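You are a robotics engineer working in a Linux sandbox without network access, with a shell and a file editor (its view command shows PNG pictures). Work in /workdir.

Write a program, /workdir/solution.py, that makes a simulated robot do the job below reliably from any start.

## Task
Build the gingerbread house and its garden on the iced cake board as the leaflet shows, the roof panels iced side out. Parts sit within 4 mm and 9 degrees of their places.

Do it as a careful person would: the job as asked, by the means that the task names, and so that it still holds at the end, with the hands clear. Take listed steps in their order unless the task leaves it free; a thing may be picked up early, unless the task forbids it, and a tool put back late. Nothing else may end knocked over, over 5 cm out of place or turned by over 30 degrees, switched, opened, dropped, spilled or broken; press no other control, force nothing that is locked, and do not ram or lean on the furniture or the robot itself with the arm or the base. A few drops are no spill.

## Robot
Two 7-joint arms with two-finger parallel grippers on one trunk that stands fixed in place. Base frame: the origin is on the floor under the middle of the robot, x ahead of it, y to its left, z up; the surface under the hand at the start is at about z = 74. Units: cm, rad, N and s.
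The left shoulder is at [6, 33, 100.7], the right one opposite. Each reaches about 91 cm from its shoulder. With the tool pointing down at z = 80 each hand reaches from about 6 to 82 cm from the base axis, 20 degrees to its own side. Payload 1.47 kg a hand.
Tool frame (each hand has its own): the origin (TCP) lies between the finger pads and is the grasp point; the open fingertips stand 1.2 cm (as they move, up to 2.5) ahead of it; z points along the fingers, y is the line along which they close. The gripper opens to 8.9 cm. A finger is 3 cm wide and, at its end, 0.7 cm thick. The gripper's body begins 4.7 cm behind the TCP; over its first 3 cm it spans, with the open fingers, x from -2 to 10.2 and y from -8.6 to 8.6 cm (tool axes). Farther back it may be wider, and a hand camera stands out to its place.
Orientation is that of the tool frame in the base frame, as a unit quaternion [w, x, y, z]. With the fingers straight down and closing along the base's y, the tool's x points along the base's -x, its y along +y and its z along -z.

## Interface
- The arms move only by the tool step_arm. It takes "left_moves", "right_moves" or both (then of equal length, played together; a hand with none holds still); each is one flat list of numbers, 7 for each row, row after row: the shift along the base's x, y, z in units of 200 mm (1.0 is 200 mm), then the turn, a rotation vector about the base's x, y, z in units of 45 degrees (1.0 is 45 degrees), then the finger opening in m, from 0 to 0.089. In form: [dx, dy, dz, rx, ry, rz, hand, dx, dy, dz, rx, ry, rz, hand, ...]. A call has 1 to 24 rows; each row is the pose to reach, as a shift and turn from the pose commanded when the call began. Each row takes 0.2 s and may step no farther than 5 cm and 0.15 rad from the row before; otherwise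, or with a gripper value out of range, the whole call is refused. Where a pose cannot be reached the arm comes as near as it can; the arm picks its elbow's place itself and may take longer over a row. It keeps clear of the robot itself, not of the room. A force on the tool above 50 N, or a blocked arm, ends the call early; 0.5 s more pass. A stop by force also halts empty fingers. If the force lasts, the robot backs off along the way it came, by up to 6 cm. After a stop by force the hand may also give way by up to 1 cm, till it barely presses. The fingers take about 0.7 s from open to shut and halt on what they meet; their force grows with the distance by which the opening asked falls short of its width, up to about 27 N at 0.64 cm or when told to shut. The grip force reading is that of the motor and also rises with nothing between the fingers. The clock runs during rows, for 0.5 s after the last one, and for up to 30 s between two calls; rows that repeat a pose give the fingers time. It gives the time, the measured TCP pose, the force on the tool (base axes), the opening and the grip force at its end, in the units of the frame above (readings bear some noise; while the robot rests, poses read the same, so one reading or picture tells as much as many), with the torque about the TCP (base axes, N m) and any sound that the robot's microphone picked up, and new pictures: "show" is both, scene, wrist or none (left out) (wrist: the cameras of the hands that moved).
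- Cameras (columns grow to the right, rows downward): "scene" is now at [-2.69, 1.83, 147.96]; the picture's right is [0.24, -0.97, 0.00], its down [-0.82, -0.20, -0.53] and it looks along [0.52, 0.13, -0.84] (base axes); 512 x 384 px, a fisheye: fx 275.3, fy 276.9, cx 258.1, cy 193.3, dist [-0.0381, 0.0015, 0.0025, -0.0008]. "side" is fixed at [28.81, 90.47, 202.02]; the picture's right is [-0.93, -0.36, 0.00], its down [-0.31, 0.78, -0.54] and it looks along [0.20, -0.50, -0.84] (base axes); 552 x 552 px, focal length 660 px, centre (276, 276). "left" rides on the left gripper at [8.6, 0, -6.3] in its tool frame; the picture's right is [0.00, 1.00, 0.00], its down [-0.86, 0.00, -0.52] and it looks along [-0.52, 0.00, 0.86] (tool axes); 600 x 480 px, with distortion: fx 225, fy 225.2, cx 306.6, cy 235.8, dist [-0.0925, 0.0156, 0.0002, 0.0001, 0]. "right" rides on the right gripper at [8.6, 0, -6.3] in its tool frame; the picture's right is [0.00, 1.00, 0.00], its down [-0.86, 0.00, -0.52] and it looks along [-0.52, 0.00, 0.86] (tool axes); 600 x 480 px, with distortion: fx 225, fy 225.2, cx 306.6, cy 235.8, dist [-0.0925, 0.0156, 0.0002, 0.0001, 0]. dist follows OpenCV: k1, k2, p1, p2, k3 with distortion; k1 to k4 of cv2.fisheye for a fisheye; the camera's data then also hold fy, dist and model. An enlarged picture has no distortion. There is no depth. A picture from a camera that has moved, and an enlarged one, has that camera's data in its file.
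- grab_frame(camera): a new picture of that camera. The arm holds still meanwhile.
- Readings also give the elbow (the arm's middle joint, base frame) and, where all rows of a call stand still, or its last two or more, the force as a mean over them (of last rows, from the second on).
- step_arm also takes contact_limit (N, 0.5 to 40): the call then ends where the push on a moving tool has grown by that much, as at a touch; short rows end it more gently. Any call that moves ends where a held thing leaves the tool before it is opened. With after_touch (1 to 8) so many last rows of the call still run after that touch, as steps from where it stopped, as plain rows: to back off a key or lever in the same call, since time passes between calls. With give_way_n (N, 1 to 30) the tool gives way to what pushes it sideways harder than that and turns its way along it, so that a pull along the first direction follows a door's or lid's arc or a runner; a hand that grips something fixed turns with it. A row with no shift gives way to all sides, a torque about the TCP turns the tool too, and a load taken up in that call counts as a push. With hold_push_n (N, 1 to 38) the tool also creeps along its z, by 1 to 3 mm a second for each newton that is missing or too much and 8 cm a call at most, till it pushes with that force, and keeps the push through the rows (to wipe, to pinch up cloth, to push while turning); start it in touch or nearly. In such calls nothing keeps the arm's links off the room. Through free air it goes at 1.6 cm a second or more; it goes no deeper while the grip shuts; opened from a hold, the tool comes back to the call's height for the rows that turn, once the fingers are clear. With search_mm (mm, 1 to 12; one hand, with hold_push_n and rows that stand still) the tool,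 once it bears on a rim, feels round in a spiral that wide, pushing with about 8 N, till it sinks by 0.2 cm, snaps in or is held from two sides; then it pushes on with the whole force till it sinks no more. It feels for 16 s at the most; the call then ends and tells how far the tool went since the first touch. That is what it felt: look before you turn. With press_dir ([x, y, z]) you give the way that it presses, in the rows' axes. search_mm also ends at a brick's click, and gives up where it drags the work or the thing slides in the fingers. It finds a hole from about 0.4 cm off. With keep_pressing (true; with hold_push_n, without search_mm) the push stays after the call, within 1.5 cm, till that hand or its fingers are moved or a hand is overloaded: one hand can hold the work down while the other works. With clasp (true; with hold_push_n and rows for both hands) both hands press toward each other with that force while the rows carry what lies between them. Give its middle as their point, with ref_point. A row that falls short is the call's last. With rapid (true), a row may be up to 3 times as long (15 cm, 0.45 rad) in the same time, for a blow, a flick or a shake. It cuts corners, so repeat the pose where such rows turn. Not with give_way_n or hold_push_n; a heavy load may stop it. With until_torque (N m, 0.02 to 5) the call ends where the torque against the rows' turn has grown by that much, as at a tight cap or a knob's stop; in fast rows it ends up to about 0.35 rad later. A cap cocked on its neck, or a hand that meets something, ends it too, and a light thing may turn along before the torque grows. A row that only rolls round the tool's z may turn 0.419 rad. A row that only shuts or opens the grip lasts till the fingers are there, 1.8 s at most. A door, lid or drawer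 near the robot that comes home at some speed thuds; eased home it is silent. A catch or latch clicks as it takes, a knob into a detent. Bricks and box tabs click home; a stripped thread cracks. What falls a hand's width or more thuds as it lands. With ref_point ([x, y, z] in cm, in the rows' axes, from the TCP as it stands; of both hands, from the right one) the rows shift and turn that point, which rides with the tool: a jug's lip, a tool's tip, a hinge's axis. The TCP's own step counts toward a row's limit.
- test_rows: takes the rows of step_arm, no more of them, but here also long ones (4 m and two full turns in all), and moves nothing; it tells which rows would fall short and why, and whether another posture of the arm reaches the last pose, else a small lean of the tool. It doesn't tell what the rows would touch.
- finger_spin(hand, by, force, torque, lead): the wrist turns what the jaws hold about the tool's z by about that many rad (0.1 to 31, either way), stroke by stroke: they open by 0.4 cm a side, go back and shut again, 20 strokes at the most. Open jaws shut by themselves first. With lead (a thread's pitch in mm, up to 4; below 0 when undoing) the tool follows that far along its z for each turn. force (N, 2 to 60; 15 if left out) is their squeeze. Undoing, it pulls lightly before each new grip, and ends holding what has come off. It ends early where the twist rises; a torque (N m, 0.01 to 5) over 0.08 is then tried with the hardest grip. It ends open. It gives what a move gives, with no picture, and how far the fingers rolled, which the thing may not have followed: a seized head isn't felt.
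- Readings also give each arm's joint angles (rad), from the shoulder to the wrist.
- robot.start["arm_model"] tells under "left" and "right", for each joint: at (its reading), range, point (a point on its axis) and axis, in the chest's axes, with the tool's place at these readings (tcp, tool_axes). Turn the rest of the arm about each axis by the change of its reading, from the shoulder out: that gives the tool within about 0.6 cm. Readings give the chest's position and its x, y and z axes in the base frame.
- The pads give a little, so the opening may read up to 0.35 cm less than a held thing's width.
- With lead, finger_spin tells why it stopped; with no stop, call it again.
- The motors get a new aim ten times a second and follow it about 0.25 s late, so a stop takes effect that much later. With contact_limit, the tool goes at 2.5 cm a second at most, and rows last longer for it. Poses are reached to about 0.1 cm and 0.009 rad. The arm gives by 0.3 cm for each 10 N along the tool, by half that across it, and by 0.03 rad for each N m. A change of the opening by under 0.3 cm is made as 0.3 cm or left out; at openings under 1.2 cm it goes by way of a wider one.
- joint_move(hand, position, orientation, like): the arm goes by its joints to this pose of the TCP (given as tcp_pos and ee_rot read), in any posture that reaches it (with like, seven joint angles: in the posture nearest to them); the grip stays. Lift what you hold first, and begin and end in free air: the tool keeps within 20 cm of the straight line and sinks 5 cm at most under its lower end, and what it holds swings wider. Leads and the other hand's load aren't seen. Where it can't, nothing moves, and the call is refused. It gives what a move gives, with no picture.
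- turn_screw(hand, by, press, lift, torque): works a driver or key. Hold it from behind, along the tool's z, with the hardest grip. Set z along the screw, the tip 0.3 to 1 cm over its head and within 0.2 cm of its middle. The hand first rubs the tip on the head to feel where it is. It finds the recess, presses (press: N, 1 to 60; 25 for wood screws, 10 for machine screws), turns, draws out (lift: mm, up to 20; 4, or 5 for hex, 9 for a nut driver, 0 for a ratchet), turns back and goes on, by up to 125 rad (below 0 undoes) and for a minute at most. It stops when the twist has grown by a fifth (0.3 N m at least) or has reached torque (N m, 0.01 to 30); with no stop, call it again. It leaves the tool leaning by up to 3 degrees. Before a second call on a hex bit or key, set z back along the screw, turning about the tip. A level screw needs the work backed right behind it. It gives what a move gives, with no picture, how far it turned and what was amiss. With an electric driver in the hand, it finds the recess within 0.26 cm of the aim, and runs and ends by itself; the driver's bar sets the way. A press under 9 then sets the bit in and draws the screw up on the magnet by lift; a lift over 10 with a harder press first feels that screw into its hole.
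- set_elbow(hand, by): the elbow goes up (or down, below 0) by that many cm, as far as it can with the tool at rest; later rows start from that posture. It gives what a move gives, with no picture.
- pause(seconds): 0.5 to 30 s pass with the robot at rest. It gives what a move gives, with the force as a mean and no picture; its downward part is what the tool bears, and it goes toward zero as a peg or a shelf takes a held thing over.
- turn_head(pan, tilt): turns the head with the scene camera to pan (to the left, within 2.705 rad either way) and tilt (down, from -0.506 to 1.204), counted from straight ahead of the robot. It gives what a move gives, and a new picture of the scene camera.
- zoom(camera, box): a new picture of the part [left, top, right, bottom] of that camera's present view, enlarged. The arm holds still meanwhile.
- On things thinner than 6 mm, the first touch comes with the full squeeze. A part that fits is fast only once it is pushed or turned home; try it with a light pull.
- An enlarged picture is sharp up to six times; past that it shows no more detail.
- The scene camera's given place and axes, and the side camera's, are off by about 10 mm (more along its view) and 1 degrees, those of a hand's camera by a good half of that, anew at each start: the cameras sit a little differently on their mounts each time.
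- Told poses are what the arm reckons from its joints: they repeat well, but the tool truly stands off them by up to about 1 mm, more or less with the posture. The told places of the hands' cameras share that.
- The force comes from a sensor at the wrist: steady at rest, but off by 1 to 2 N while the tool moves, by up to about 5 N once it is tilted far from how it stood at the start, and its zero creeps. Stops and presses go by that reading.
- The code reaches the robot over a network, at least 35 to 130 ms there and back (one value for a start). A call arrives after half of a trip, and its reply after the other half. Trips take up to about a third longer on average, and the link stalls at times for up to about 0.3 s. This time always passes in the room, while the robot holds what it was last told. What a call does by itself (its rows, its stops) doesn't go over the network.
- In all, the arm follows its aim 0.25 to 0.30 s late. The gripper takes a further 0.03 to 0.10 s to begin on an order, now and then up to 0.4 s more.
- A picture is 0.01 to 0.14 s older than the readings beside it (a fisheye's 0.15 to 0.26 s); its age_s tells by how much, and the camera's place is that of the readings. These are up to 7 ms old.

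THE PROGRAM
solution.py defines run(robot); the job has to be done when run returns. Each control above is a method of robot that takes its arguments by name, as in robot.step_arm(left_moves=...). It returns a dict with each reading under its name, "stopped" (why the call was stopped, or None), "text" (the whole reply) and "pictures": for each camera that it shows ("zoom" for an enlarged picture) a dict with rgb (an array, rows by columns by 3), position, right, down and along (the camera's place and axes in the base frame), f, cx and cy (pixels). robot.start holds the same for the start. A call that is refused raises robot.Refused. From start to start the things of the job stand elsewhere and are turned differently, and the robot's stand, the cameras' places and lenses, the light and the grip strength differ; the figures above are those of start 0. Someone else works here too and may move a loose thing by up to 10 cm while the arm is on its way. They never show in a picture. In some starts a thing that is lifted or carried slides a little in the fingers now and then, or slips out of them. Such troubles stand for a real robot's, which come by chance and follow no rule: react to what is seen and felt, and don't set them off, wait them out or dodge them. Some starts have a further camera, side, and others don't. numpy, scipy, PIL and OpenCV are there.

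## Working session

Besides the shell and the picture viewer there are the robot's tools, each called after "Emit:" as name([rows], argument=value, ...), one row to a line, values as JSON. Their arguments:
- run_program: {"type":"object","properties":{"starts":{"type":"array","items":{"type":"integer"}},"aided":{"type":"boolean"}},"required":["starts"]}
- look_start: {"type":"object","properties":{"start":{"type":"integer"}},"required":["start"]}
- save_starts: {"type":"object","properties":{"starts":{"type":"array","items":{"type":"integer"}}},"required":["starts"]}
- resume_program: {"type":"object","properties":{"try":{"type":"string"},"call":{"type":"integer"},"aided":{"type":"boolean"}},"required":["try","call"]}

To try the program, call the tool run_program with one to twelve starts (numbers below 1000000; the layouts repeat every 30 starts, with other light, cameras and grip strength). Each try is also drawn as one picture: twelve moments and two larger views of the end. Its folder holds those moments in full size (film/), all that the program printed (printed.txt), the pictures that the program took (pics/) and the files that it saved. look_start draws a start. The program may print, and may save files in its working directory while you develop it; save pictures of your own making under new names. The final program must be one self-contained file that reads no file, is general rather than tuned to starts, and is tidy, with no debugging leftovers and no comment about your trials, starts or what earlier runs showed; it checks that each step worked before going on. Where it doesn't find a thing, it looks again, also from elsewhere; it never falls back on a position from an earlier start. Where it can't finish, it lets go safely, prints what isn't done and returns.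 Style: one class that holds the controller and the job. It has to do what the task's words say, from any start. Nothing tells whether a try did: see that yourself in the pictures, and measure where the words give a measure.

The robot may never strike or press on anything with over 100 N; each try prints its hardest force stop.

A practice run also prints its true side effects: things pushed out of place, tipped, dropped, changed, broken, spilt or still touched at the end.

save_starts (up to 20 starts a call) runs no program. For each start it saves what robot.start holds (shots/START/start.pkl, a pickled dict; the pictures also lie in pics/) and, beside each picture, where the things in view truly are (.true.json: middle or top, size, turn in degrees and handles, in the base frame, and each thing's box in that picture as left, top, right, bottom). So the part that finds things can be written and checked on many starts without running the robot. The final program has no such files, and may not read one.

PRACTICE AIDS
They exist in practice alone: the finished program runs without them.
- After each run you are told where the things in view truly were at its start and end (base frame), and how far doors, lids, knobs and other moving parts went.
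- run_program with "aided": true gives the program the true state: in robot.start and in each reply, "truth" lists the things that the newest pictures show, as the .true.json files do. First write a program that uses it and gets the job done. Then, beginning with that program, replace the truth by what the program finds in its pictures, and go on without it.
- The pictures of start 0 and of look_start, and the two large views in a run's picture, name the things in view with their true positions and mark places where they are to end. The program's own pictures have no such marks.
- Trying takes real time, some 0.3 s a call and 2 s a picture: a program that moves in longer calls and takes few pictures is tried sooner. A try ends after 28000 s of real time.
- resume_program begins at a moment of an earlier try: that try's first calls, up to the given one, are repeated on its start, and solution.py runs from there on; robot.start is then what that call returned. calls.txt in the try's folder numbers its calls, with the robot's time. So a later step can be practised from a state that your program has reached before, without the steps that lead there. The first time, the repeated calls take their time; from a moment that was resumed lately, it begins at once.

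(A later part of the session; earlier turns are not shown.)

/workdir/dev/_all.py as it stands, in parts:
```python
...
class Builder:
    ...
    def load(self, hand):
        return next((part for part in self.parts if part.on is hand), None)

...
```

Emit:
run_program(starts=[10,11,12,13,14,15,16,17,18,19,30,37], aided=true)

```text
start 10: the program ran to its end; ended at 2433 s after 898 calls; force stops 0; side effects: none; picture: runs/034_start10/film.png
truly, at the start (base frame, cm): iced cake board middle [66.4, 2.0, 75.0], turned 13.0 degrees; gingerbread wall middle [54.1, 46.0, 78.2], turned -110.0 degrees; gingerbread gable middle [68.8, 33.8, 80.9], turned -110.0 degrees; gingerbread roof panel middle [57.6, 37.9, 79.2], turned -110.0 degrees; tree foot middle [73.3, -29.1, 77.5], turned -90.0 degrees; tree top middle [78.8, -29.1, 78.8], turned -90.0 degrees; gingerbread man middle [67.8, -29.1, 78.1], turned -90.0 degrees; gingerbread fence middle [62.3, -28.6, 76.6], turned -90.0 degrees; gingerbread wall middle [49.7, 34.0, 78.2], turned -110.0 degrees; gingerbread gable middle [74.0, 31.9, 80.9], turned -110.0 degrees; gingerbread roof panel middle [63.0, 36.0, 79.2], turned -110.0 degrees; tree foot middle [73.3, -39.1, 77.5], turned -90.0 degrees; tree top middle [78.8, -39.1, 78.8], turned -90.0 degrees; gingerbread man middle [67.8, -39.1, 78.1], turned -90.0 degrees; gingerbread fence middle [62.3, -39.6, 76.6], turned -90.0 degrees; candy stick middle [62.0, 25.2, 76.3], turned -20.0 degrees
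truly, at the end (base frame, cm): iced cake board middle [65.5, 2.4, 75.0], turned 19.0 degrees; gingerbread wall middle [59.8, 5.1, 78.6], turned 109.0 degrees; gingerbread gable middle [62.8, 10.1, 81.3], turned -161.0 degrees; gingerbread roof panel middle [61.0, 5.6, 84.4], turned -70.0 degrees; tree foot middle [53.6, 3.0, 77.9], turned -71.0 degrees; tree top middle [53.6, 3.0, 79.2], turned 19.0 degrees; gingerbread man middle [60.4, -4.2, 78.5], turned 19.0 degrees; gingerbread fence middle [59.7, -9.3, 77.0], turned -161.0 degrees; gingerbread wall middle [68.3, 8.1, 78.6], turned -70.0 degrees; gingerbread gable middle [65.2, 3.3, 81.3], turned -161.0 degrees; gingerbread roof panel middle [67.1, 7.8, 84.4], turned 110.0 degrees; tree foot middle [74.4, 10.2, 77.9], turned 109.0 degrees; tree top middle [74.4, 10.1, 79.2], turned 19.0 degrees; gingerbread man middle [73.6, 0.3, 78.5], turned 19.0 degrees; gingerbread fence middle [77.2, -3.4, 77.0], turned 19.0 degrees; candy stick middle [64.1, 6.5, 87.8], turned -70.0 degrees
The house and its garden are built.

start 11: the program ran to its end; ended at 2846 s after 1056 calls; force stops 0; side effects: none; picture: runs/034_start11/film.png
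truly, at the start (base frame, cm): iced cake board middle [64.6, 13.3, 75.0], turned -80.0 degrees; gingerbread wall middle [48.4, 54.0, 78.2], turned -80.0 degrees; gingerbread gable middle [67.3, 50.8, 80.9], turned -80.0 degrees; gingerbread roof panel middle [55.4, 48.7, 79.2], turned -80.0 degrees; tree foot middle [75.3, -16.7, 77.5], turned -102.0 degrees; tree top middle [80.7, -17.8, 78.8], turned -102.0 degrees; gingerbread man middle [69.9, -15.6, 78.1], turned -102.0 degrees; gingerbread fence middle [64.6, -14.0, 76.6], turned -102.0 degrees; gingerbread wall middle [50.6, 41.4, 78.2], turned -80.0 degrees; gingerbread gable middle [72.7, 51.8, 80.9], turned -80.0 degrees; gingerbread roof panel middle [61.1, 49.7, 79.2], turned -80.0 degrees; tree foot middle [73.2, -26.5, 77.5], turned -102.0 degrees; tree top middle [78.6, -27.6, 78.8], turned -102.0 degrees; gingerbread man middle [67.8, -25.4, 78.1], turned -102.0 degrees; gingerbread fence middle [62.3, -24.7, 76.6], turned -102.0 degrees; candy stick middle [65.6, 39.9, 76.3], turned 10.0 degrees
truly, at the end (base frame, cm): iced cake board middle [64.2, 13.4, 75.0], turned -79.0 degrees; gingerbread wall middle [67.7, 18.7, 78.6], turned -170.0 degrees; gingerbread gable middle [72.1, 14.9, 81.3], turned 101.0 degrees; gingerbread roof panel middle [68.0, 17.5, 84.4], turned -169.0 degrees; tree foot middle [66.5, 25.1, 77.9], turned -169.0 degrees; tree top middle [66.6, 25.1, 79.2], turned -79.0 degrees; gingerbread man middle [69.9, -15.5, 78.1], turned -101.0 degrees; gingerbread fence middle [64.6, -13.9, 76.6], turned -101.0 degrees; gingerbread wall middle [69.5, 9.8, 78.6], turned -170.0 degrees; gingerbread gable middle [65.0, 13.6, 81.3], turned -79.0 degrees; gingerbread roof panel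 middle [69.1, 11.1, 84.4], turned 11.0 degrees; tree foot middle [70.8, 3.5, 77.9], turned 11.0 degrees; tree top middle [70.8, 3.6, 79.2], turned -79.0 degrees; gingerbread man middle [68.0, -25.3, 78.1], turned -101.0 degrees; gingerbread fence middle [62.5, -24.7, 76.6], turned -101.0 degrees; candy stick middle [68.7, 14.3, 87.8], turned 11.0 degrees
Gave up: no way to bring the red gumdrop to its place.
Not done: red gumdrop, purple gumdrop, orange gumdrop, fence, fence, man, man.

start 12: the program ran to its end; ended at 1492 s after 609 calls; force stops 0; side effects: none; picture: runs/034_start12/film.png
truly, at the start (base frame, cm): iced cake board middle [53.0, 9.8, 75.0], turned 174.0 degrees; gingerbread wall middle [50.2, 52.6, 78.2], turned -109.0 degrees; gingerbread gable middle [65.0, 40.6, 80.9], turned -109.0 degrees; gingerbread roof panel middle [53.7, 44.5, 79.2], turned -109.0 degrees; tree foot middle [70.6, -18.6, 77.5], turned -85.0 degrees; tree top middle [76.1, -18.2, 78.8], turned -85.0 degrees; gingerbread man middle [65.1, -19.1, 78.1], turned -85.0 degrees; gingerbread fence middle [59.6, -19.0, 76.6], turned -85.0 degrees; gingerbread wall middle [45.9, 40.5, 78.2], turned -109.0 degrees; gingerbread gable middle [70.2, 38.7, 80.9], turned -109.0 degrees; gingerbread roof panel middle [59.2, 42.6, 79.2], turned -109.0 degrees; tree foot middle [71.4, -28.6, 77.5], turned -85.0 degrees; tree top middle [76.9, -28.1, 78.8], turned -85.0 degrees; gingerbread man middle [66.0, -29.0, 78.1], turned -85.0 degrees; gingerbread fence middle [60.5, -30.0, 76.6], turned -85.0 degrees; candy stick middle [58.3, 31.9, 76.3], turned -19.0 degrees
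truly, at the end (base frame, cm): iced cake board middle [52.6, 9.6, 75.0], turned 174.0 degrees; gingerbread wall middle [56.6, 4.7, 78.6], turned 84.0 degrees; gingerbread gable middle [51.7, 1.7, 81.3], turned 174.0 degrees; gingerbread roof panel middle [55.3, 4.9, 84.4], turned 84.0 degrees; tree foot middle [63.0, 4.1, 77.9], turned -96.0 degrees; tree top middle [63.1, 4.0, 79.2], turned 174.0 degrees; gingerbread man middle [59.9, 13.4, 78.5], turned -6.0 degrees; gingerbread fence middle [62.7, 17.8, 77.0], turned 175.0 degrees; gingerbread wall middle [47.6, 5.6, 78.6], turned -96.0 degrees; gingerbread gable middle [52.4, 8.8, 81.3], turned 174.0 degrees; gingerbread roof panel middle [48.8, 5.5, 84.4], turned -96.0 degrees; tree foot middle [41.1, 6.2, 77.9], turned -96.0 degrees; tree top middle [41.1, 6.2, 79.2], turned -6.0 degrees; gingerbread man middle [46.0, 14.8, 78.5], turned -6.0 degrees; gingerbread fence middle [44.3, 19.7, 77.0], turned -6.0 degrees; candy stick middle [52.0, 5.1, 87.8], turned -96.0 degrees
The house and its garden are built.

start 13: the program ran to its end; ended at 1499 s after 620 calls; force stops 0; side effects: none; picture: runs/034_start13/film.png
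truly, at the start (base frame, cm): iced cake board middle [50.6, 4.5, 75.0], turned -1.0 degrees; gingerbread wall middle [54.7, 39.0, 78.2], turned -71.0 degrees; gingerbread gable middle [73.8, 38.9, 80.9], turned -71.0 degrees; gingerbread roof panel middle [62.4, 34.9, 79.2], turned -71.0 degrees; tree foot middle [71.0, -21.0, 77.5], turned -90.0 degrees; tree top middle [76.5, -21.0, 78.8], turned -90.0 degrees; gingerbread man middle [65.5, -21.0, 78.1], turned -90.0 degrees; gingerbread fence middle [60.0, -20.5, 76.6], turned -90.0 degrees; gingerbread wall middle [58.9, 26.9, 78.2], turned -71.0 degrees; gingerbread gable middle [79.0, 40.7, 80.9], turned -71.0 degrees; gingerbread roof panel middle [67.9, 36.8, 79.2], turned -71.0 degrees; tree foot middle [71.0, -31.0, 77.5], turned -90.0 degrees; tree top middle [76.5, -31.0, 78.8], turned -90.0 degrees; gingerbread man middle [65.5, -31.0, 78.1], turned -90.0 degrees; gingerbread fence middle [60.0, -31.5, 76.6], turned -90.0 degrees; candy stick middle [73.9, 27.9, 76.3], turned 19.0 degrees
truly, at the end (base frame, cm): iced cake board middle [50.3, 3.9, 75.0], turned -2.0 degrees; gingerbread wall middle [46.0, 8.5, 78.6], turned -92.0 degrees; gingerbread gable middle [50.7, 12.0, 81.3], turned -2.0 degrees; gingerbread roof panel middle [47.3, 8.6, 84.4], turned -92.0 degrees; tree foot middle [39.6, 8.8, 77.9], turned -92.0 degrees; tree top middle [39.6, 8.8, 79.2], turned -2.0 degrees; gingerbread man middle [43.2, -0.3, 78.5], turned -2.0 degrees; gingerbread fence middle [40.9, -5.0, 77.0], turned -2.0 degrees; gingerbread wall middle [55.0, 8.2, 78.6], turned -92.0 degrees; gingerbread gable middle [50.4, 4.8, 81.3], turned 178.0 degrees; gingerbread roof panel middle [53.8, 8.4, 84.4],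 turned 88.0 degrees; tree foot middle [61.5, 8.1, 77.9], turned -92.0 degrees; tree top middle [61.5, 8.1, 79.2], turned 178.0 degrees; gingerbread man middle [57.1, -0.9, 78.5], turned -2.0 degrees; gingerbread fence middle [59.2, -5.6, 77.0], turned -2.0 degrees; candy stick middle [50.5, 8.2, 87.8], turned -92.0 degrees
The house and its garden are built.

start 14: the program ran to its end; ended at 1555 s after 630 calls; force stops 0; side effects: ginger drop0 broken; picture: runs/034_start14/film.png
truly, at the start (base frame, cm): iced cake board middle [62.4, 0.8, 75.0], turned -93.0 degrees; gingerbread wall middle [47.6, 41.3, 78.2], turned -96.0 degrees; gingerbread gable middle [64.8, 33.0, 80.9], turned -96.0 degrees; gingerbread roof panel middle [52.9, 34.3, 79.2], turned -96.0 degrees; tree foot middle [71.0, -26.0, 77.5], turned -90.0 degrees; tree top middle [76.5, -26.0, 78.8], turned -90.0 degrees; gingerbread man middle [65.5, -26.0, 78.1], turned -90.0 degrees; gingerbread fence middle [60.0, -25.5, 76.6], turned -90.0 degrees; gingerbread wall middle [46.3, 28.5, 78.2], turned -96.0 degrees; gingerbread gable middle [70.3, 32.5, 80.9], turned -96.0 degrees; gingerbread roof panel middle [58.7, 33.7, 79.2], turned -96.0 degrees; tree foot middle [71.0, -36.0, 77.5], turned -90.0 degrees; tree top middle [76.5, -36.0, 78.8], turned -90.0 degrees; gingerbread man middle [65.5, -36.0, 78.1], turned -90.0 degrees; gingerbread fence middle [60.0, -36.5, 76.6], turned -90.0 degrees; candy stick middle [60.3, 23.0, 76.3], turned -6.0 degrees
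truly, at the end (base frame, cm): iced cake board middle [61.8, 1.2, 75.0], turned -92.0 degrees; gingerbread wall middle [66.4, 5.5, 78.6], turned 179.0 degrees; gingerbread gable middle [69.8, 0.9, 81.3], turned -91.0 degrees; gingerbread roof panel middle [66.3, 4.3, 84.4], turned 179.0 degrees; tree foot middle [66.6, 12.0, 77.9], turned -2.0 degrees; tree top middle [66.6, 12.0, 79.2], turned -91.0 degrees; gingerbread man middle [65.4, -26.0, 78.1], turned -90.0 degrees; gingerbread fence middle [59.9, -25.4, 76.6], turned -90.0 degrees; gingerbread wall middle [66.2, -3.5, 78.6], turned 179.0 degrees; gingerbread gable middle [62.7, 1.1, 81.3], turned 89.0 degrees; gingerbread roof panel middle [66.2, -2.3, 84.4], turned -1.0 degrees; tree foot middle [66.0, -9.9, 77.9], turned -2.0 degrees; tree top middle [66.1, -9.9, 79.2], turned -92.0 degrees; gingerbread man middle [65.4, -36.0, 78.1], turned -90.0 degrees; gingerbread fence middle [59.9, -36.4, 76.6], turned -90.0 degrees; candy stick middle [66.3, 1.0, 87.8], turned -1.0 degrees
Gave up: the red gumdrop did not come between the fingers.
Not done: red gumdrop, purple gumdrop, orange gumdrop, fence, fence, man, man.

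start 15: the program ran to its end; ended at 1529 s after 618 calls; force stops 0; side effects: none; picture: runs/034_start15/film.png
truly, at the start (base frame, cm): iced cake board middle [52.7, 9.8, 75.0], turned 18.0 degrees; gingerbread wall middle [45.6, 48.7, 78.2], turned -89.0 degrees; gingerbread gable middle [63.7, 42.7, 80.9], turned -89.0 degrees; gingerbread roof panel middle [51.7, 42.4, 79.2], turned -89.0 degrees; tree foot middle [74.0, -17.8, 77.5], turned -96.0 degrees; tree top middle [79.5, -18.4, 78.8], turned -96.0 degrees; gingerbread man middle [68.5, -17.2, 78.1], turned -96.0 degrees; gingerbread fence middle [63.1, -16.1, 76.6], turned -96.0 degrees; gingerbread wall middle [45.9, 35.9, 78.2], turned -89.0 degrees; gingerbread gable middle [69.2, 42.8, 80.9], turned -89.0 degrees; gingerbread roof panel middle [57.5, 42.5, 79.2], turned -89.0 degrees; tree foot middle [72.9, -27.7, 77.5], turned -96.0 degrees; tree top middle [78.4, -28.3, 78.8], turned -96.0 degrees; gingerbread man middle [67.4, -27.1, 78.1], turned -96.0 degrees; gingerbread fence middle [61.9, -27.0, 76.6], turned -96.0 degrees; candy stick middle [60.5, 32.2, 76.3], turned 1.0 degrees
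truly, at the end (base frame, cm): iced cake board middle [51.7, 10.0, 75.0], turned 19.0 degrees; gingerbread wall middle [46.0, 12.8, 78.6], turned -71.0 degrees; gingerbread gable middle [49.1, 17.7, 81.3], turned -161.0 degrees; gingerbread roof panel middle [47.2, 13.2, 84.4], turned -71.0 degrees; tree foot middle [39.8, 10.7, 77.9], turned -71.0 degrees; tree top middle [39.7, 10.7, 79.2], turned 19.0 degrees; gingerbread man middle [46.6, 3.5, 78.5], turned 19.0 degrees; gingerbread fence middle [46.1, -1.7, 77.0], turned 19.0 degrees; gingerbread wall middle [54.5, 15.8, 78.6], turned -71.0 degrees; gingerbread gable middle [51.5, 10.9, 81.3], turned -161.0 degrees; gingerbread roof panel middle [53.4, 15.4, 84.4], turned 109.0 degrees; tree foot middle [60.6, 17.9, 77.9], turned 109.0 degrees; tree top middle [60.6, 17.9, 79.2], turned 19.0 degrees; gingerbread man middle [59.8, 8.1, 78.5], turned 19.0 degrees; gingerbread fence middle [63.4, 4.4, 77.0], turned 19.0 degrees; candy stick middle [50.3, 14.3, 87.8], turned -71.0 degrees
The house and its garden are built.

start 16: the program ran to its end; ended at 1617 s after 674 calls; force stops 0; side effects: none; picture: runs/034_start16/film.png
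truly, at the start (base frame, cm): iced cake board middle [62.4, 6.8, 75.0], turned -95.0 degrees; gingerbread wall middle [45.1, 43.4, 78.2], turned -84.0 degrees; gingerbread gable middle [63.7, 39.0, 80.9], turned -84.0 degrees; gingerbread roof panel middle [51.7, 37.7, 79.2], turned -84.0 degrees; tree foot middle [71.0, -21.0, 77.5], turned -90.0 degrees; tree top middle [76.5, -21.0, 78.8], turned -90.0 degrees; gingerbread man middle [65.5, -21.0, 78.1], turned -90.0 degrees; gingerbread fence middle [60.0, -20.5, 76.6], turned -90.0 degrees; gingerbread wall middle [46.5, 30.7, 78.2], turned -84.0 degrees; gingerbread gable middle [69.1, 39.6, 80.9], turned -84.0 degrees; gingerbread roof panel middle [57.5, 38.3, 79.2], turned -84.0 degrees; tree foot middle [71.0, -31.0, 77.5], turned -90.0 degrees; tree top middle [76.5, -31.0, 78.8], turned -90.0 degrees; gingerbread man middle [65.5, -31.0, 78.1], turned -90.0 degrees; gingerbread fence middle [60.0, -31.5, 76.6], turned -90.0 degrees; candy stick middle [61.3, 28.3, 76.3], turned 6.0 degrees
truly, at the end (base frame, cm): iced cake board middle [61.8, 7.1, 75.0], turned -94.0 degrees; gingerbread wall middle [66.6, 11.3, 78.6], turned 177.0 degrees; gingerbread gable middle [69.9, 6.6, 81.3], turned -93.0 degrees; gingerbread roof panel middle [66.6, 10.0, 84.4], turned 177.0 degrees; tree foot middle [67.0, 17.8, 77.9], turned -4.0 degrees; tree top middle [67.0, 17.8, 79.2], turned -94.0 degrees; gingerbread man middle [57.8, 14.4, 78.5], turned -94.0 degrees; gingerbread fence middle [53.3, 16.9, 77.0], turned -94.0 degrees; gingerbread wall middle [66.0, 2.3, 78.6], turned 177.0 degrees; gingerbread gable middle [62.8, 7.0, 81.3], turned 87.0 degrees; gingerbread roof panel middle [66.0, 3.5, 84.4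], turned -3.0 degrees; tree foot middle [65.7, -4.1, 77.9], turned -4.0 degrees; tree top middle [65.7, -4.1, 79.2], turned -94.0 degrees; gingerbread man middle [57.0, 0.4, 78.5], turned -94.0 degrees; gingerbread fence middle [52.1, -1.5, 77.0], turned -94.0 degrees; candy stick middle [66.3, 6.8, 87.8], turned -3.0 degrees
The house and its garden are built.

start 17: the program ran to its end; ended at 1198 s after 494 calls; force stops 0; side effects: none; picture: runs/034_start17/film.png
truly, at the start (base frame, cm): iced cake board middle [61.5, 8.5, 75.0], turned -93.0 degrees; gingerbread wall middle [47.2, 53.1, 78.2], turned -106.0 degrees; gingerbread gable middle [62.9, 42.1, 80.9], turned -106.0 degrees; gingerbread roof panel middle [51.3, 45.3, 79.2], turned -106.0 degrees; tree foot middle [65.2, -19.9, 77.5], turned -81.0 degrees; tree top middle [70.6, -19.0, 78.8], turned -81.0 degrees; gingerbread man middle [59.8, -20.7, 78.1], turned -81.0 degrees; gingerbread fence middle [54.2, -21.0, 76.6], turned -81.0 degrees; gingerbread wall middle [43.8, 40.8, 78.2], turned -106.0 degrees; gingerbread gable middle [68.2, 40.6, 80.9], turned -106.0 degrees; gingerbread roof panel middle [56.9, 43.8, 79.2], turned -106.0 degrees; tree foot middle [66.7, -29.7, 77.5], turned -81.0 degrees; tree top middle [72.1, -28.9, 78.8], turned -81.0 degrees; gingerbread man middle [61.3, -30.6, 78.1], turned -81.0 degrees; gingerbread fence middle [55.9, -31.9, 76.6], turned -81.0 degrees; candy stick middle [56.7, 33.0, 76.3], turned -16.0 degrees
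truly, at the end (base frame, cm): iced cake board middle [60.8, 8.8, 75.0], turned -92.0 degrees; gingerbread wall middle [65.4, 13.1, 78.6], turned 178.0 degrees; gingerbread gable middle [68.9, 8.4, 81.3], turned -92.0 degrees; gingerbread roof panel middle [65.4, 11.8, 84.4], turned 178.0 degrees; tree foot middle [65.7, 19.6, 77.9], turned -2.0 degrees; tree top middle [65.7, 19.6, 79.2], turned -92.0 degrees; gingerbread man middle [59.8, -20.7, 78.1], turned -81.0 degrees; gingerbread fence middle [54.2, -21.0, 76.6], turned -81.0 degrees; gingerbread wall middle [65.1, 4.1, 78.6], turned 178.0 degrees; gingerbread gable middle [61.6, 8.7, 81.3], turned 88.0 degrees; gingerbread roof panel middle [65.1, 5.3, 84.4], turned -2.0 degrees; tree foot middle [64.9, -2.3, 77.9], turned -2.0 degrees; tree top middle [64.9, -2.3, 79.2], turned -92.0 degrees; gingerbread man middle [61.3, -30.6, 78.1], turned -81.0 degrees; gingerbread fence middle [55.9, -31.9, 76.6], turned -81.0 degrees; candy stick middle [65.3, 8.6, 87.8], turned -2.0 degrees
Gave up: the yellow gumdrop did not come between the fingers.
Not done: yellow gumdrop, red gumdrop, purple gumdrop, orange gumdrop, fence, fence, man, man.

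start 18: the program ran to its end; ended at 1587 s after 646 calls; force stops 0; side effects: none; picture: runs/034_start18/film.png
truly, at the start (base frame, cm): iced cake board middle [67.3, 9.6, 75.0], turned -15.0 degrees; gingerbread wall middle [52.0, 47.2, 78.2], turned -89.0 degrees; gingerbread gable middle [70.1, 41.1, 80.9], turned -89.0 degrees; gingerbread roof panel middle [58.1, 40.9, 79.2], turned -89.0 degrees; tree foot middle [72.3, -15.0, 77.5], turned -88.0 degrees; tree top middle [77.8, -14.8, 78.8], turned -88.0 degrees; gingerbread man middle [66.8, -15.1, 78.1], turned -88.0 degrees; gingerbread fence middle [61.3, -14.8, 76.6], turned -88.0 degrees; gingerbread wall middle [52.2, 34.4, 78.2], turned -89.0 degrees; gingerbread gable middle [75.6, 41.2, 80.9], turned -89.0 degrees; gingerbread roof panel middle [63.9, 41.0, 79.2], turned -89.0 degrees; tree foot middle [72.6, -25.0, 77.5], turned -88.0 degrees; tree top middle [78.1, -24.8, 78.8], turned -88.0 degrees; gingerbread man middle [67.1, -25.1, 78.1], turned -88.0 degrees; gingerbread fence middle [61.6, -25.8, 76.6], turned -88.0 degrees; candy stick middle [66.8, 30.6, 76.3], turned 1.0 degrees
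truly, at the end (base frame, cm): iced cake board middle [66.9, 9.8, 75.0], turned -14.0 degrees; gingerbread wall middle [63.6, 15.2, 78.6], turned 76.0 degrees; gingerbread gable middle [68.8, 17.6, 81.3], turned -14.0 degrees; gingerbread roof panel middle [64.8, 14.9, 84.4], turned -104.0 degrees; tree foot middle [57.4, 16.8, 77.9], turned -104.0 degrees; tree top middle [57.5, 16.8, 79.2], turned -14.0 degrees; gingerbread man middle [59.0, 7.1, 78.5], turned -14.0 degrees; gingerbread fence middle [55.8, 3.1, 77.0], turned -14.0 degrees; gingerbread wall middle [72.3, 13.0, 78.6], turned 76.0 degrees; gingerbread gable middle [67.1, 10.6, 81.3], turned 166.0 degrees; gingerbread roof panel middle [71.1, 13.3, 84.4], turned 76.0 degrees; tree foot middle [78.7, 11.5, 77.9], turned -104.0 degrees; tree top middle [78.7, 11.5, 79.2], turned 166.0 degrees; gingerbread man middle [72.6, 3.8, 78.5], turned -14.0 degrees; gingerbread fence middle [73.7, -1.4, 77.0], turned -14.0 degrees; candy stick middle [68.0, 14.1, 87.8], turned 76.0 degrees
The house and its garden are built.

start 19: the program ran to its end; ended at 1550 s after 646 calls; force stops 0; side effects: none; picture: runs/034_start19/film.png
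truly, at the start (base frame, cm): iced cake board middle [47.5, 14.8, 75.0], turned -19.0 degrees; gingerbread wall middle [49.2, 52.4, 78.2], turned -90.0 degrees; gingerbread gable middle [67.3, 46.1, 80.9], turned -90.0 degrees; gingerbread roof panel middle [55.3, 46.1, 79.2], turned -90.0 degrees; tree foot middle [71.5, -11.6, 77.5], turned -88.0 degrees; tree top middle [77.0, -11.4, 78.8], turned -88.0 degrees; gingerbread man middle [66.0, -11.8, 78.1], turned -88.0 degrees; gingerbread fence middle [60.5, -11.5, 76.6], turned -88.0 degrees; gingerbread wall middle [49.3, 39.6, 78.2], turned -90.0 degrees; gingerbread gable middle [72.8, 46.2, 80.9], turned -90.0 degrees; gingerbread roof panel middle [61.1, 46.1, 79.2], turned -90.0 degrees; tree foot middle [71.9, -21.6, 77.5], turned -88.0 degrees; tree top middle [77.3, -21.4, 78.8], turned -88.0 degrees; gingerbread man middle [66.4, -21.8, 78.1], turned -88.0 degrees; gingerbread fence middle [60.9, -22.5, 76.6], turned -88.0 degrees; candy stick middle [63.9, 35.7, 76.3], turned 0.0 degrees
truly, at the end (base frame, cm): iced cake board middle [47.5, 14.8, 75.0], turned -19.0 degrees; gingerbread wall middle [44.7, 20.4, 78.6], turned 72.0 degrees; gingerbread gable middle [50.1, 22.4, 81.3], turned -19.0 degrees; gingerbread roof panel middle [45.9, 20.1, 84.4], turned -109.0 degrees; tree foot middle [38.5, 22.6, 77.9], turned -109.0 degrees; tree top middle [38.5, 22.6, 79.2], turned -19.0 degrees; gingerbread man middle [39.4, 12.7, 78.5], turned 161.0 degrees; gingerbread fence middle [35.8, 9.1, 77.0], turned -19.0 degrees; gingerbread wall middle [53.2, 17.6, 78.6], turned 71.0 degrees; gingerbread gable middle [47.8, 15.6, 81.3], turned 162.0 degrees; gingerbread roof panel middle [52.0,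 17.9, 84.4], turned 71.0 degrees; tree foot middle [59.3, 15.5, 77.9], turned -109.0 degrees; tree top middle [59.3, 15.5, 79.2], turned 161.0 degrees; gingerbread man middle [52.7, 8.3, 78.5], turned 161.0 degrees; gingerbread fence middle [53.2, 3.2, 77.0], turned -19.0 degrees; candy stick middle [48.9, 18.9, 87.8], turned 71.0 degrees
The house and its garden are built.

start 30: the program ran to its end; ended at 1569 s after 651 calls; force stops 0; side effects: none; picture: runs/034_start30/film.png
truly, at the start (base frame, cm): iced cake board middle [51.1, 14.6, 75.0], turned 170.0 degrees; gingerbread wall middle [47.7, 59.6, 78.2], turned -115.0 degrees; gingerbread gable middle [61.2, 46.1, 80.9], turned -115.0 degrees; gingerbread roof panel middle [50.3, 51.3, 79.2], turned -115.0 degrees; tree foot middle [73.1, -9.7, 77.5], turned -86.0 degrees; tree top middle [78.6, -9.3, 78.8], turned -86.0 degrees; gingerbread man middle [67.6, -10.0, 78.1], turned -86.0 degrees; gingerbread fence middle [62.1, -9.8, 76.6], turned -86.0 degrees; gingerbread wall middle [42.2, 48.1, 78.2], turned -115.0 degrees; gingerbread gable middle [66.2, 43.8, 80.9], turned -115.0 degrees; gingerbread roof panel middle [55.6, 48.8, 79.2], turned -115.0 degrees; tree foot middle [73.7, -19.6, 77.5], turned -86.0 degrees; tree top middle [79.2, -19.3, 78.8], turned -86.0 degrees; gingerbread man middle [68.2, -20.0, 78.1], turned -86.0 degrees; gingerbread fence middle [62.8, -20.8, 76.6], turned -86.0 degrees; candy stick middle [53.6, 38.2, 76.3], turned -25.0 degrees
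truly, at the end (base frame, cm): iced cake board middle [51.2, 13.7, 75.0], turned 173.0 degrees; gingerbread wall middle [55.0, 8.8, 78.6], turned 83.0 degrees; gingerbread gable middle [50.0, 5.7, 81.3], turned 173.0 degrees; gingerbread roof panel middle [53.7, 9.0, 84.4], turned 83.0 degrees; tree foot middle [61.4, 7.8, 77.9], turned -97.0 degrees; tree top middle [61.3, 7.8, 79.2], turned 173.0 degrees; gingerbread man middle [58.6, 17.4, 78.5], turned -7.0 degrees; gingerbread fence middle [61.4, 21.6, 77.0], turned 173.0 degrees; gingerbread wall middle [46.1, 9.9, 78.6], turned 83.0 degrees; gingerbread gable middle [50.9, 12.9, 81.3], turned 173.0 degrees; gingerbread roof panel middle [47.2, 9.6, 84.4], turned -97.0 degrees; tree foot middle [39.7, 10.6, 77.9], turned -97.0 degrees; tree top middle [39.7, 10.6, 79.2], turned -4.0 degrees; gingerbread man middle [44.8, 19.0, 78.5], turned -7.0 degrees; gingerbread fence middle [43.1, 24.0, 77.0], turned -7.0 degrees; candy stick middle [50.5, 9.3, 87.8], turned -97.0 degrees
The house and its garden are built.

start 37: the program ran to its end; ended at 1734 s after 689 calls; force stops 0; side effects: none; picture: runs/034_start37/film.png
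truly, at the start (base frame, cm): iced cake board middle [62.7, 19.0, 75.0], turned -178.0 degrees; gingerbread wall middle [49.9, 61.0, 78.2], turned -113.0 degrees; gingerbread gable middle [63.9, 48.0, 80.9], turned -113.0 degrees; gingerbread roof panel middle [52.9, 52.7, 79.2], turned -113.0 degrees; tree foot middle [71.9, -4.3, 77.5], turned -84.0 degrees; tree top middle [77.4, -3.7, 78.8], turned -84.0 degrees; gingerbread man middle [66.5, -4.9, 78.1], turned -84.0 degrees; gingerbread fence middle [61.0, -5.1, 76.6], turned -84.0 degrees; gingerbread wall middle [44.8, 49.2, 78.2], turned -113.0 degrees; gingerbread gable middle [68.9, 45.8, 80.9], turned -113.0 degrees; gingerbread roof panel middle [58.2, 50.4, 79.2], turned -113.0 degrees; tree foot middle [73.1, -14.3, 77.5], turned -84.0 degrees; tree top middle [78.5, -13.6, 78.8], turned -84.0 degrees; gingerbread man middle [67.6, -14.9, 78.1], turned -84.0 degrees; gingerbread fence middle [62.2, -16.0, 76.6], turned -84.0 degrees; candy stick middle [56.5, 39.8, 76.3], turned -23.0 degrees
truly, at the end (base frame, cm): iced cake board middle [62.0, 18.7, 75.0], turned -179.0 degrees; gingerbread wall middle [66.6, 14.2, 78.6], turned 91.0 degrees; gingerbread gable middle [62.1, 10.5, 81.3], turned -179.0 degrees; gingerbread roof panel middle [65.3, 14.1, 84.4], turned 91.0 degrees; tree foot middle [73.2, 14.5, 77.9], turned -89.0 degrees; tree top middle [73.2, 14.5, 79.2], turned -179.0 degrees; gingerbread man middle [68.9, 23.4, 78.5], turned 1.0 degrees; gingerbread fence middle [71.1, 28.1, 77.0], turned 1.0 degrees; gingerbread wall middle [57.6, 14.1, 78.6], turned 91.0 degrees; gingerbread gable middle [62.0, 17.7, 81.3], turned -179.0 degrees; gingerbread roof panel middle [58.8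, 14.2, 84.4], turned -89.0 degrees; tree foot middle [51.2, 14.0, 77.9], turned -89.0 degrees; tree top middle [51.2, 14.0, 79.2], turned 1.0 degrees; gingerbread man middle [54.9, 23.1, 78.5], turned 1.0 degrees; gingerbread fence middle [52.7, 27.7, 77.0], turned 1.0 degrees; candy stick middle [62.1, 14.2, 87.8], turned -89.0 degrees
The house and its garden are built.
```

```bash
cd /workdir; for d in runs/034_*; do echo "-- ${d: -2}: $(grep 'TROUBLE' $d/log.txt | cut -c9-70 | sed 's/the //g' | uniq -c | awk '{$1=$1};1' | paste -sd';' | cut -c1-420)"; grep -h "MOVED\|Traceback\|   push " $d/log.txt | head -4 | cut -c1-80 | paste -sd';'; done
```

```text
-- 10: 7 left camera's views of board do not agree;1 tree top did not go into its place;1 man did not go into its place;1 no way to place man
   #548 MOVED tree foot 8 [0.31 0.03 0.  ];   #549 MOVED tree foot 8 [-0.31 -0.03  0.  ];   #565 MOVED tree foot 8 [-0.22 -0.05  0.  ];   #566 MOVED tree foot 8 [0.22 0.05 0.  ]
-- 11: 1 roof panel does not sit in its place;8 no way to bring red gumdrop to its place

-- 12: 

-- 13: 
   push -0.26 1.1 right;   #305 MOVED tree foot 7 [0.2 0.  0. ];   #307 MOVED tree foot 7 [-0.2 -0.   0. ];   #543 MOVED wall 0 [ 0.  -0.2  0. ]
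-- 14: 1 gable has slipped out of fingers;8 red gumdrop did not come between fingers
   #152 MOVED wall 1 [0.3  0.02 0.  ];   #173 MOVED wall 1 [-0.2  -0.01  0.  ];   #235 MOVED gable 3 [-0.1   0.09  0.1 ]
-- 15: 1 wall did not go into its place;1 roof panel does not sit in its place
   push 0.27 0.2 left
-- 16: 1 no way to take yellow gumdrop
   #212 MOVED gable 3 [-0.2  -0.02  0.1 ];   #236 MOVED roof panel 4 [0.3  0.03 0.2 ];   #237 MOVED roof panel 4 [-0.2  -0.02 -0.2 ]
-- 17: 8 yellow gumdrop did not come between fingers
   #135 MOVED wall 0 [-0.19 -0.11  0.  ];   #180 MOVED gable 3 [-0.21  0.09  0.1 ];   #182 MOVED gable 3 [ 0.11 -0.09 -0.1 ];   #208 MOVED wall 0 [0.19 0.11 0.  ]
-- 18: 1 man did not go into its place
   #538 MOVED tree foot 7 [-0.04 -0.22  0.  ]
-- 19: 
   #203 MOVED gable 3 [-0.22  0.03  0.2 ];   #204 MOVED gable 3 [ 0.03 -0.09 -0.2 ];   #230 MOVED gable 2 [ 0.22 -0.03  0.  ];   #230 MOVED gable 3 [ 0.22 -0.03  0.  ]
-- 30: 
   #204 MOVED gable 3 [-0.21  0.07  0.  ]
-- 37: 1 gable did not go into its place;1 man did not go into its place
   push -0.26 1.1 right;   #232 MOVED gable 2 [ 0.2  -0.01  0.  ];   #232 MOVED gable 3 [ 0.2  -0.01  0.  ];   #232 MOVED roof panel 4 [ 0.2  -0.01  0.  ]
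```

```bash
cd /workdir; for s in 17 14; do echo "-- $s"; awk '/put tree top/{n++} n>=2' runs/034_start$s/log.txt | grep -v "fit board\|servo" | cut -c1-175 | head -$((s==14?44:22)); done
```

```text
-- 17
== #319 t=798 cpu=90 real=1174 put tree top
   fit yellow gumdrop v[321, 324] reach 0.45 support 0.89 moved [-0.    0.03  0.   -0.    0.    0.  ] 
   fit yellow gumdrop v[321, 324] reach 0.45 support 1.00 moved [-0.    0.01  0.07  0.12  0.08  0.  ] 
   misplacement [47.28  9.7  -0.33] 0.1
   plan 6.9 right [ 53.78 -38.39  75.07] ypr [0.   0.08 0.12] [-0.13 -0.45  3.22] ypr [-104.92   35.91 -179.86]
   fit yellow gumdrop v[326] reach 0.5 support 1.00 moved [-0.02 -0.02 -0.    0.   -0.    0.  ] 
   coverage 0.99 
   #332 stopped: stopped in row 2 (right hand): the held thing left the tool; the commanded pose is now the
   missed [ 0.05 -0.    0.05  0.1  -0.07  0.09] 1.84 0.1
TROUBLE the yellow gumdrop did not come between the fingers
== #339 t=838 cpu=96 real=1225 trouble
   fit yellow gumdrop v[341, 344] reach 0.45 support 0.62 moved [-0.06  0.05  0.    0.    0.   -0.  ] 
   fit yellow gumdrop v[341, 344] reach 0.45 support 0.78 moved [-0.09  0.07  0.07  5.05  7.21 -0.  ] 
   fit yellow gumdrop v[341, 344] reach 0.45 support 0.28 moved [ 0.   -0.03 -0.19 -2.51  0.    0.  ] 
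   fit yellow gumdrop v[341, 344] reach 0.45 support 0.32 moved [ -0.    -0.41   0.1  -30.8   -0.     0.  ] 
   fit yellow gumdrop v[341, 344] reach 0.45 support 0.38 moved [-0.    0.02 -0.05  2.   -0.   -0.  ] 
   fit yellow gumdrop v[341, 344] reach 0.45 support 0.35 moved [-0.    0.57  0.21 45.3  -0.   -0.  ] 
   fit yellow gumdrop v[341, 344] reach 0.45 support 0.37 moved [-0.    0.08 -0.23  5.03 -0.    0.  ] 
   fit yellow gumdrop v[341, 344] reach 0.45 support 0.42 moved [  0.    -0.37  -0.12 -22.95   0.     0.  ] 
   fit yellow gumdrop v[341, 344] reach 0.45 support 0.35 moved [ 0.   -0.12  0.26 -2.84  0.   -0.  ] 
   fit yellow gumdrop v[341, 344] reach 0.45 support 0.19 moved [ 0.    0.45  0.13 36.31  0.    0.  ] 
   fit yellow gumdrop v[341, 344] reach 0.45 support 0.37 moved [ 0.09  0.12 -0.17  5.59 18.48  0.  ] 
-- 14
== #371 t=946 cpu=122 real=1414 put tree top
   fit yellow gumdrop v[374, 377] reach 0.45 support 0.30 moved [ 0.06 -0.05  0.    0.    0.   -0.  ] 
   fit yellow gumdrop v[374, 377] reach 0.45 support 0.43 moved [  0.09  -0.02   0.24   7.41 -10.65  -0.  ] 
   fit yellow gumdrop v[374, 377] reach 0.45 support 0.31 moved [ 0.    0.1  -0.1  10.76  0.    0.  ] 
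   fit yellow gumdrop v[374, 377] reach 0.45 support 0.33 moved [ 0.   -0.08  0.03 -5.69  0.    0.  ] 
   fit yellow gumdrop v[374, 377] reach 0.45 support 0.33 moved [ 0.    0.15 -0.1  -2.5   0.   -0.  ] 
   fit yellow gumdrop v[374, 377] reach 0.45 support 0.73 moved [  0.    -0.12   0.04 -15.07   0.    -0.  ] 
   fit yellow gumdrop v[374, 377] reach 0.45 support 0.58 moved [ 0.    0.37  0.14 24.76  0.    0.  ] 
   fit yellow gumdrop v[374, 377] reach 0.45 support 0.37 moved [ 0.   -0.25 -0.04 -3.8   0.   -0.  ] 
   fit yellow gumdrop v[374, 377] reach 0.45 support 0.29 moved [-0.    0.03  0.14  1.79 -0.   -0.  ] 
   fit yellow gumdrop v[374, 377] reach 0.45 support 0.31 moved [ 0.   -0.16 -0.02 -5.14  0.    0.  ] 
   fit yellow gumdrop v[374, 377] reach 0.45 support 0.41 moved [ 0.11  0.09 -0.09  9.92 -1.56  0.  ] 
   fit yellow gumdrop v[374, 377] reach 0.45 support 0.53 moved [  0.47  -0.05   0.17  -4.9  -25.8   -0.  ] 
   fit yellow gumdrop v[374, 377] reach 0.45 support 0.54 moved [  0.51   0.11  -0.06  -6.67 -23.33  -0.  ] 
   fit yellow gumdrop v[374, 377] reach 0.45 support 0.94 moved [  0.07  -0.11   0.03 -13.69   1.85   0.  ] 
   misplacement [51.04 32.02 -0.58] 94.7
   ferry 18.9 right 3.0 [-2.17  0.04  1.53] ypr [  -0.93  -82.74 -180.  ] [ 40.   -25.35  74.45] ypr [91.08 30.    0.54]
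   fit yellow gumdrop v[381] reach 0.5 support 1.00 moved [ 0.   -0.04  0.07 -1.07  0.    0.  ] 
   coverage 0.98 
   gripped 1.6 1.76 2.6
   set down -0.08187190708028425 
   fit yellow gumdrop v[396, 399] reach 0.45 support 1.00 moved [-0.01 -0.02  0.   -0.    0.    0.  ] 
   misplacement [29.1  -3.27 -1.4 ] 0.0
   plan 8.8 right [ 40.03 -25.82  74.  ] ypr [ 0.  0. -0.] [-0.02  0.08  3.21] ypr [ -75.   24. -180.]
   fit yellow gumdrop v[403] reach 0.5 support 1.00 moved [-0.03 -0.02 -0.    0.    0.    0.  ] 
   coverage 0.99 
   gripped 1.48 1.57 2.7
   hover 1.57 1.9 
   fit yellow gumdrop v[420] reach 0.3 support 0.74 moved [-0.02  0.13 -0.03 -1.66  1.53 -0.  ] 
   sank [-0.05 -0.03 -0.07  0.16 -0.12 -0.39] 0.09 [0.8, -1.0, 1.1] 
   fit yellow gumdrop v[431] reach 0.5 support 0.90 moved [ 0.04  0.15 -0.08  4.84  0.51  0.  ] 
   verify yellow gumdrop 0.9 0.97 False 
   misplacement [ 0.04  0.15 -0.08] 4.9
== #431 t=1097 cpu=136 real=1618 put yellow gumdrop
   fit red gumdrop v[435, 439] reach 0.45 support 1.00 moved [ 0.01 -0.02 -0.    0.   -0.   -0.  ] 
   misplacement [ 0.49 35.31 -1.4 ] 0.0
   ferry 2.2 right 3.0 [-0.3  -0.08  3.  ] ypr [  15.  -36. -180.] [32. -1. 74.] ypr [120.  -0.   0.]
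   fit red gumdrop v[442] reach 0.5 support 1.00 moved [ 0.  0.  0. -0.  0.  0.] 
   coverage 0.99 
   #447 stopped: stopped in row 2 (right hand): the held thing left the tool; the commanded pose is now the
   missed [ 0.02 -0.03  0.02  0.18 -0.02  0.08] 1.93 0.1
TROUBLE the red gumdrop did not come between the fingers
== #456 t=1161 cpu=141 real=1686 trouble
   fit red gumdrop v[458, 461] reach 0.45 support 0.66 moved [ 0.01 -0.01 -0.    0.    0.    0.  ] 
```

```bash
cd /workdir/dev; cat > gr.py <<'EOF'
import pickle,sys,glob
def trace(r):
    f=open(glob.glob(f'/workdir/runs/{r}*')[0]+'/trace.pkl','rb'); out=[]
    while True:
        try: out.append(pickle.load(f))
        except EOFError: return out
if __name__=='__main__':
    for e in trace(sys.argv[1]):
        if int(sys.argv[2])<=e['n']<=int(sys.argv[3]):
            k=[a for a in e['args'] if a.endswith('moves')]
            if not k: continue
            h=k[0].split('_')[0]; s=e['state']
            print(e['n'],h[0],len(e['args'][k[0]])//7,round(e['args'][k[0]][-1]*100,2),'open',s[h+'_opening'],'F',s[h+'_grasp_force'],s[h+'_contact_force'],round(s[h+'_tcp_pos'][2],2),(s['stopped'] or '')[:60])
EOF
python gr.py 034_start17 328 339; python gr.py 034_start14 444 456; echo; python gr.py 034_start14 405 416; grep -h "gripped 1\|missed" ../runs/034_start1[47]/log.txt | cut -c1-70 | paste - - - 
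```

```text
328 r 15 3.0 open 3.01 F 0.1 [0.0, 0.4, 2.9] 78.21 
329 r 2 2.35 open 2.32 F 0.0 [-0.1, 0.4, 2.7] 78.22 
330 r 2 1.6 open 1.67 F 1.7 [-0.2, 0.5, 2.9] 78.22 
331 r 2 2.0 open 1.96 F 0.0 [-0.2, 0.5, 2.5] 78.22 
332 r 2 1.56 open 1.57 F 0.0 [-0.1, 0.5, 2.7] 78.22 stopped in row 2 (right hand): the held thing left the tool;
333 r 2 1.96 open 1.96 F 0.0 [-0.3, 0.4, 2.6] 78.22 
334 r 2 1.52 open 1.51 F 1.5 [-0.2, 0.5, 2.7] 78.22 
335 r 2 1.92 open 1.93 F 0.1 [-0.3, 0.5, 2.7] 78.22 
336 r 2 1.48 open 1.57 F 0.7 [-0.2, 0.4, 2.7] 78.22 
337 r 2 1.88 open 1.84 F 0.1 [-0.2, 0.5, 2.7] 78.22 
338 r 2 3.0 open 3.04 F 0.0 [0.0, 0.6, 2.6] 78.22 
339 r 7 3.0 open 3.04 F 0.1 [0.0, 0.5, 2.5] 83.18 
444 r 3 3.0 open 2.97 F 0.0 [-0.4, -0.7, -1.8] 81.44 
445 r 14 3.0 open 2.97 F 0.0 [-0.7, -0.6, -1.9] 77.01 
446 r 2 2.35 open 2.35 F 0.1 [-0.8, -0.5, -2.2] 77.01 
447 r 2 1.6 open 1.6 F 0.0 [-0.8, -0.7, -1.9] 77.0 stopped in row 2 (right hand): the held thing left the tool;
448 r 2 2.0 open 1.99 F 0.0 [-0.8, -0.7, -2.0] 77.0 
449 r 2 1.56 open 1.6 F 0.0 [-0.8, -0.8, -1.8] 77.0 
450 r 2 1.96 open 1.99 F 0.0 [-0.6, -0.6, -2.0] 77.0 
451 r 2 1.52 open 1.51 F 0.1 [-0.8, -0.7, -2.1] 77.0 
452 r 2 1.92 open 1.93 F 0.0 [-0.9, -0.9, -2.1] 77.0 
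453 r 2 1.48 open 1.51 F 0.3 [-0.9, -0.6, -1.9] 77.0 
454 r 2 1.88 open 1.93 F 0.1 [-0.5, -0.6, -1.8] 77.0 
455 r 2 3.0 open 3.0 F 0.2 [-0.7, -0.8, -2.0] 77.0 
456 r 7 3.0 open 3.0 F 0.0 [-0.3, -1.0, -2.1] 82.01 

405 r 14 3.0 open 3.0 F 0.1 [-0.9, 0.7, -0.1] 77.23 
406 r 2 2.35 open 2.27 F 0.0 [-0.7, 0.6, 0.0] 77.24 
407 r 2 1.6 open 1.68 F 1.7 [-1.0, 0.6, -0.1] 77.24 
408 r 2 2.0 open 1.96 F 0.1 [-1.0, 0.2, 0.2] 77.24 
409 r 2 1.56 open 2.52 F 0.1 [-0.6, 0.4, -0.2] 77.24 
410 r 2 1.96 open 1.99 F 0.0 [-0.7, 0.8, -0.1] 77.24 
411 r 2 1.52 open 1.57 F 2.1 [-0.7, 0.7, 0.0] 77.23 
412 r 2 1.92 open 1.96 F 0.1 [-0.7, 0.4, 0.1] 77.24 
413 r 2 1.48 open 1.57 F 2.7 [-1.0, 0.4, -0.2] 77.23 
414 r 5 1.48 open 1.57 F 3.3 [-1.1, 0.4, -0.5] 79.18 
416 r 24 1.48 open 1.57 F 2.0 [-0.8, 0.5, -0.3] 93.18 
   gripped 1.6 1.76 2.6	   gripped 1.48 1.57 2.7	   missed [ 0.02 -0.03  0.02  0.18 -0.02  0.08] 1.93 0.1
   missed [ 0.04 -0.02 -0.03  0.15  0.01  0.54] 1.93 0.1	   missed [-0.03 -0.03 -0.01 -0.22  0.27 -0.31] 1.93 0.1	   missed [-0.02 -0.07 -0.04  0.06 -0.31 -0.19] 1.93 0.0
   missed [-0.01 -0.03 -0.04 -0.48  0.   -0.14] 1.88 0.0	   missed [ 0.02  0.01 -0.07  0.45 -0.1   0.04] 1.93 0.1	   missed [-0.06 -0.02  0.06 -0.17  0.18  0.32] 1.88 0.0
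   missed [-0.04 -0.01 -0.01  0.09  0.08 -0.45] 1.93 0.1	   gripped 1.6 1.73 2.5	   missed [ 0.05 -0.    0.05  0.1  -0.07  0.09] 1.84 0.1
   missed [ 0.01  0.   -0.   -0.07  0.22  0.22] 1.93 0.0	   missed [-0.01 -0.05 -0.03 -0.19 -0.13  0.02] 1.87 0.0	   missed [-0.03  0.04 -0.02  0.33  0.07  0.19] 1.84 0.0
   missed [-0.01 -0.07  0.   -0.34 -0.1   0.07] 1.87 0.1	   missed [ 0.07 -0.04 -0.04 -0.42  0.33 -0.1 ] 1.84 0.0	   missed [ 0.01  0.03  0.04  0.19 -0.01  0.07] 1.87 0.0
   missed [-0.   -0.01  0.06  0.04 -0.15 -0.32] 1.87 0.1		
```

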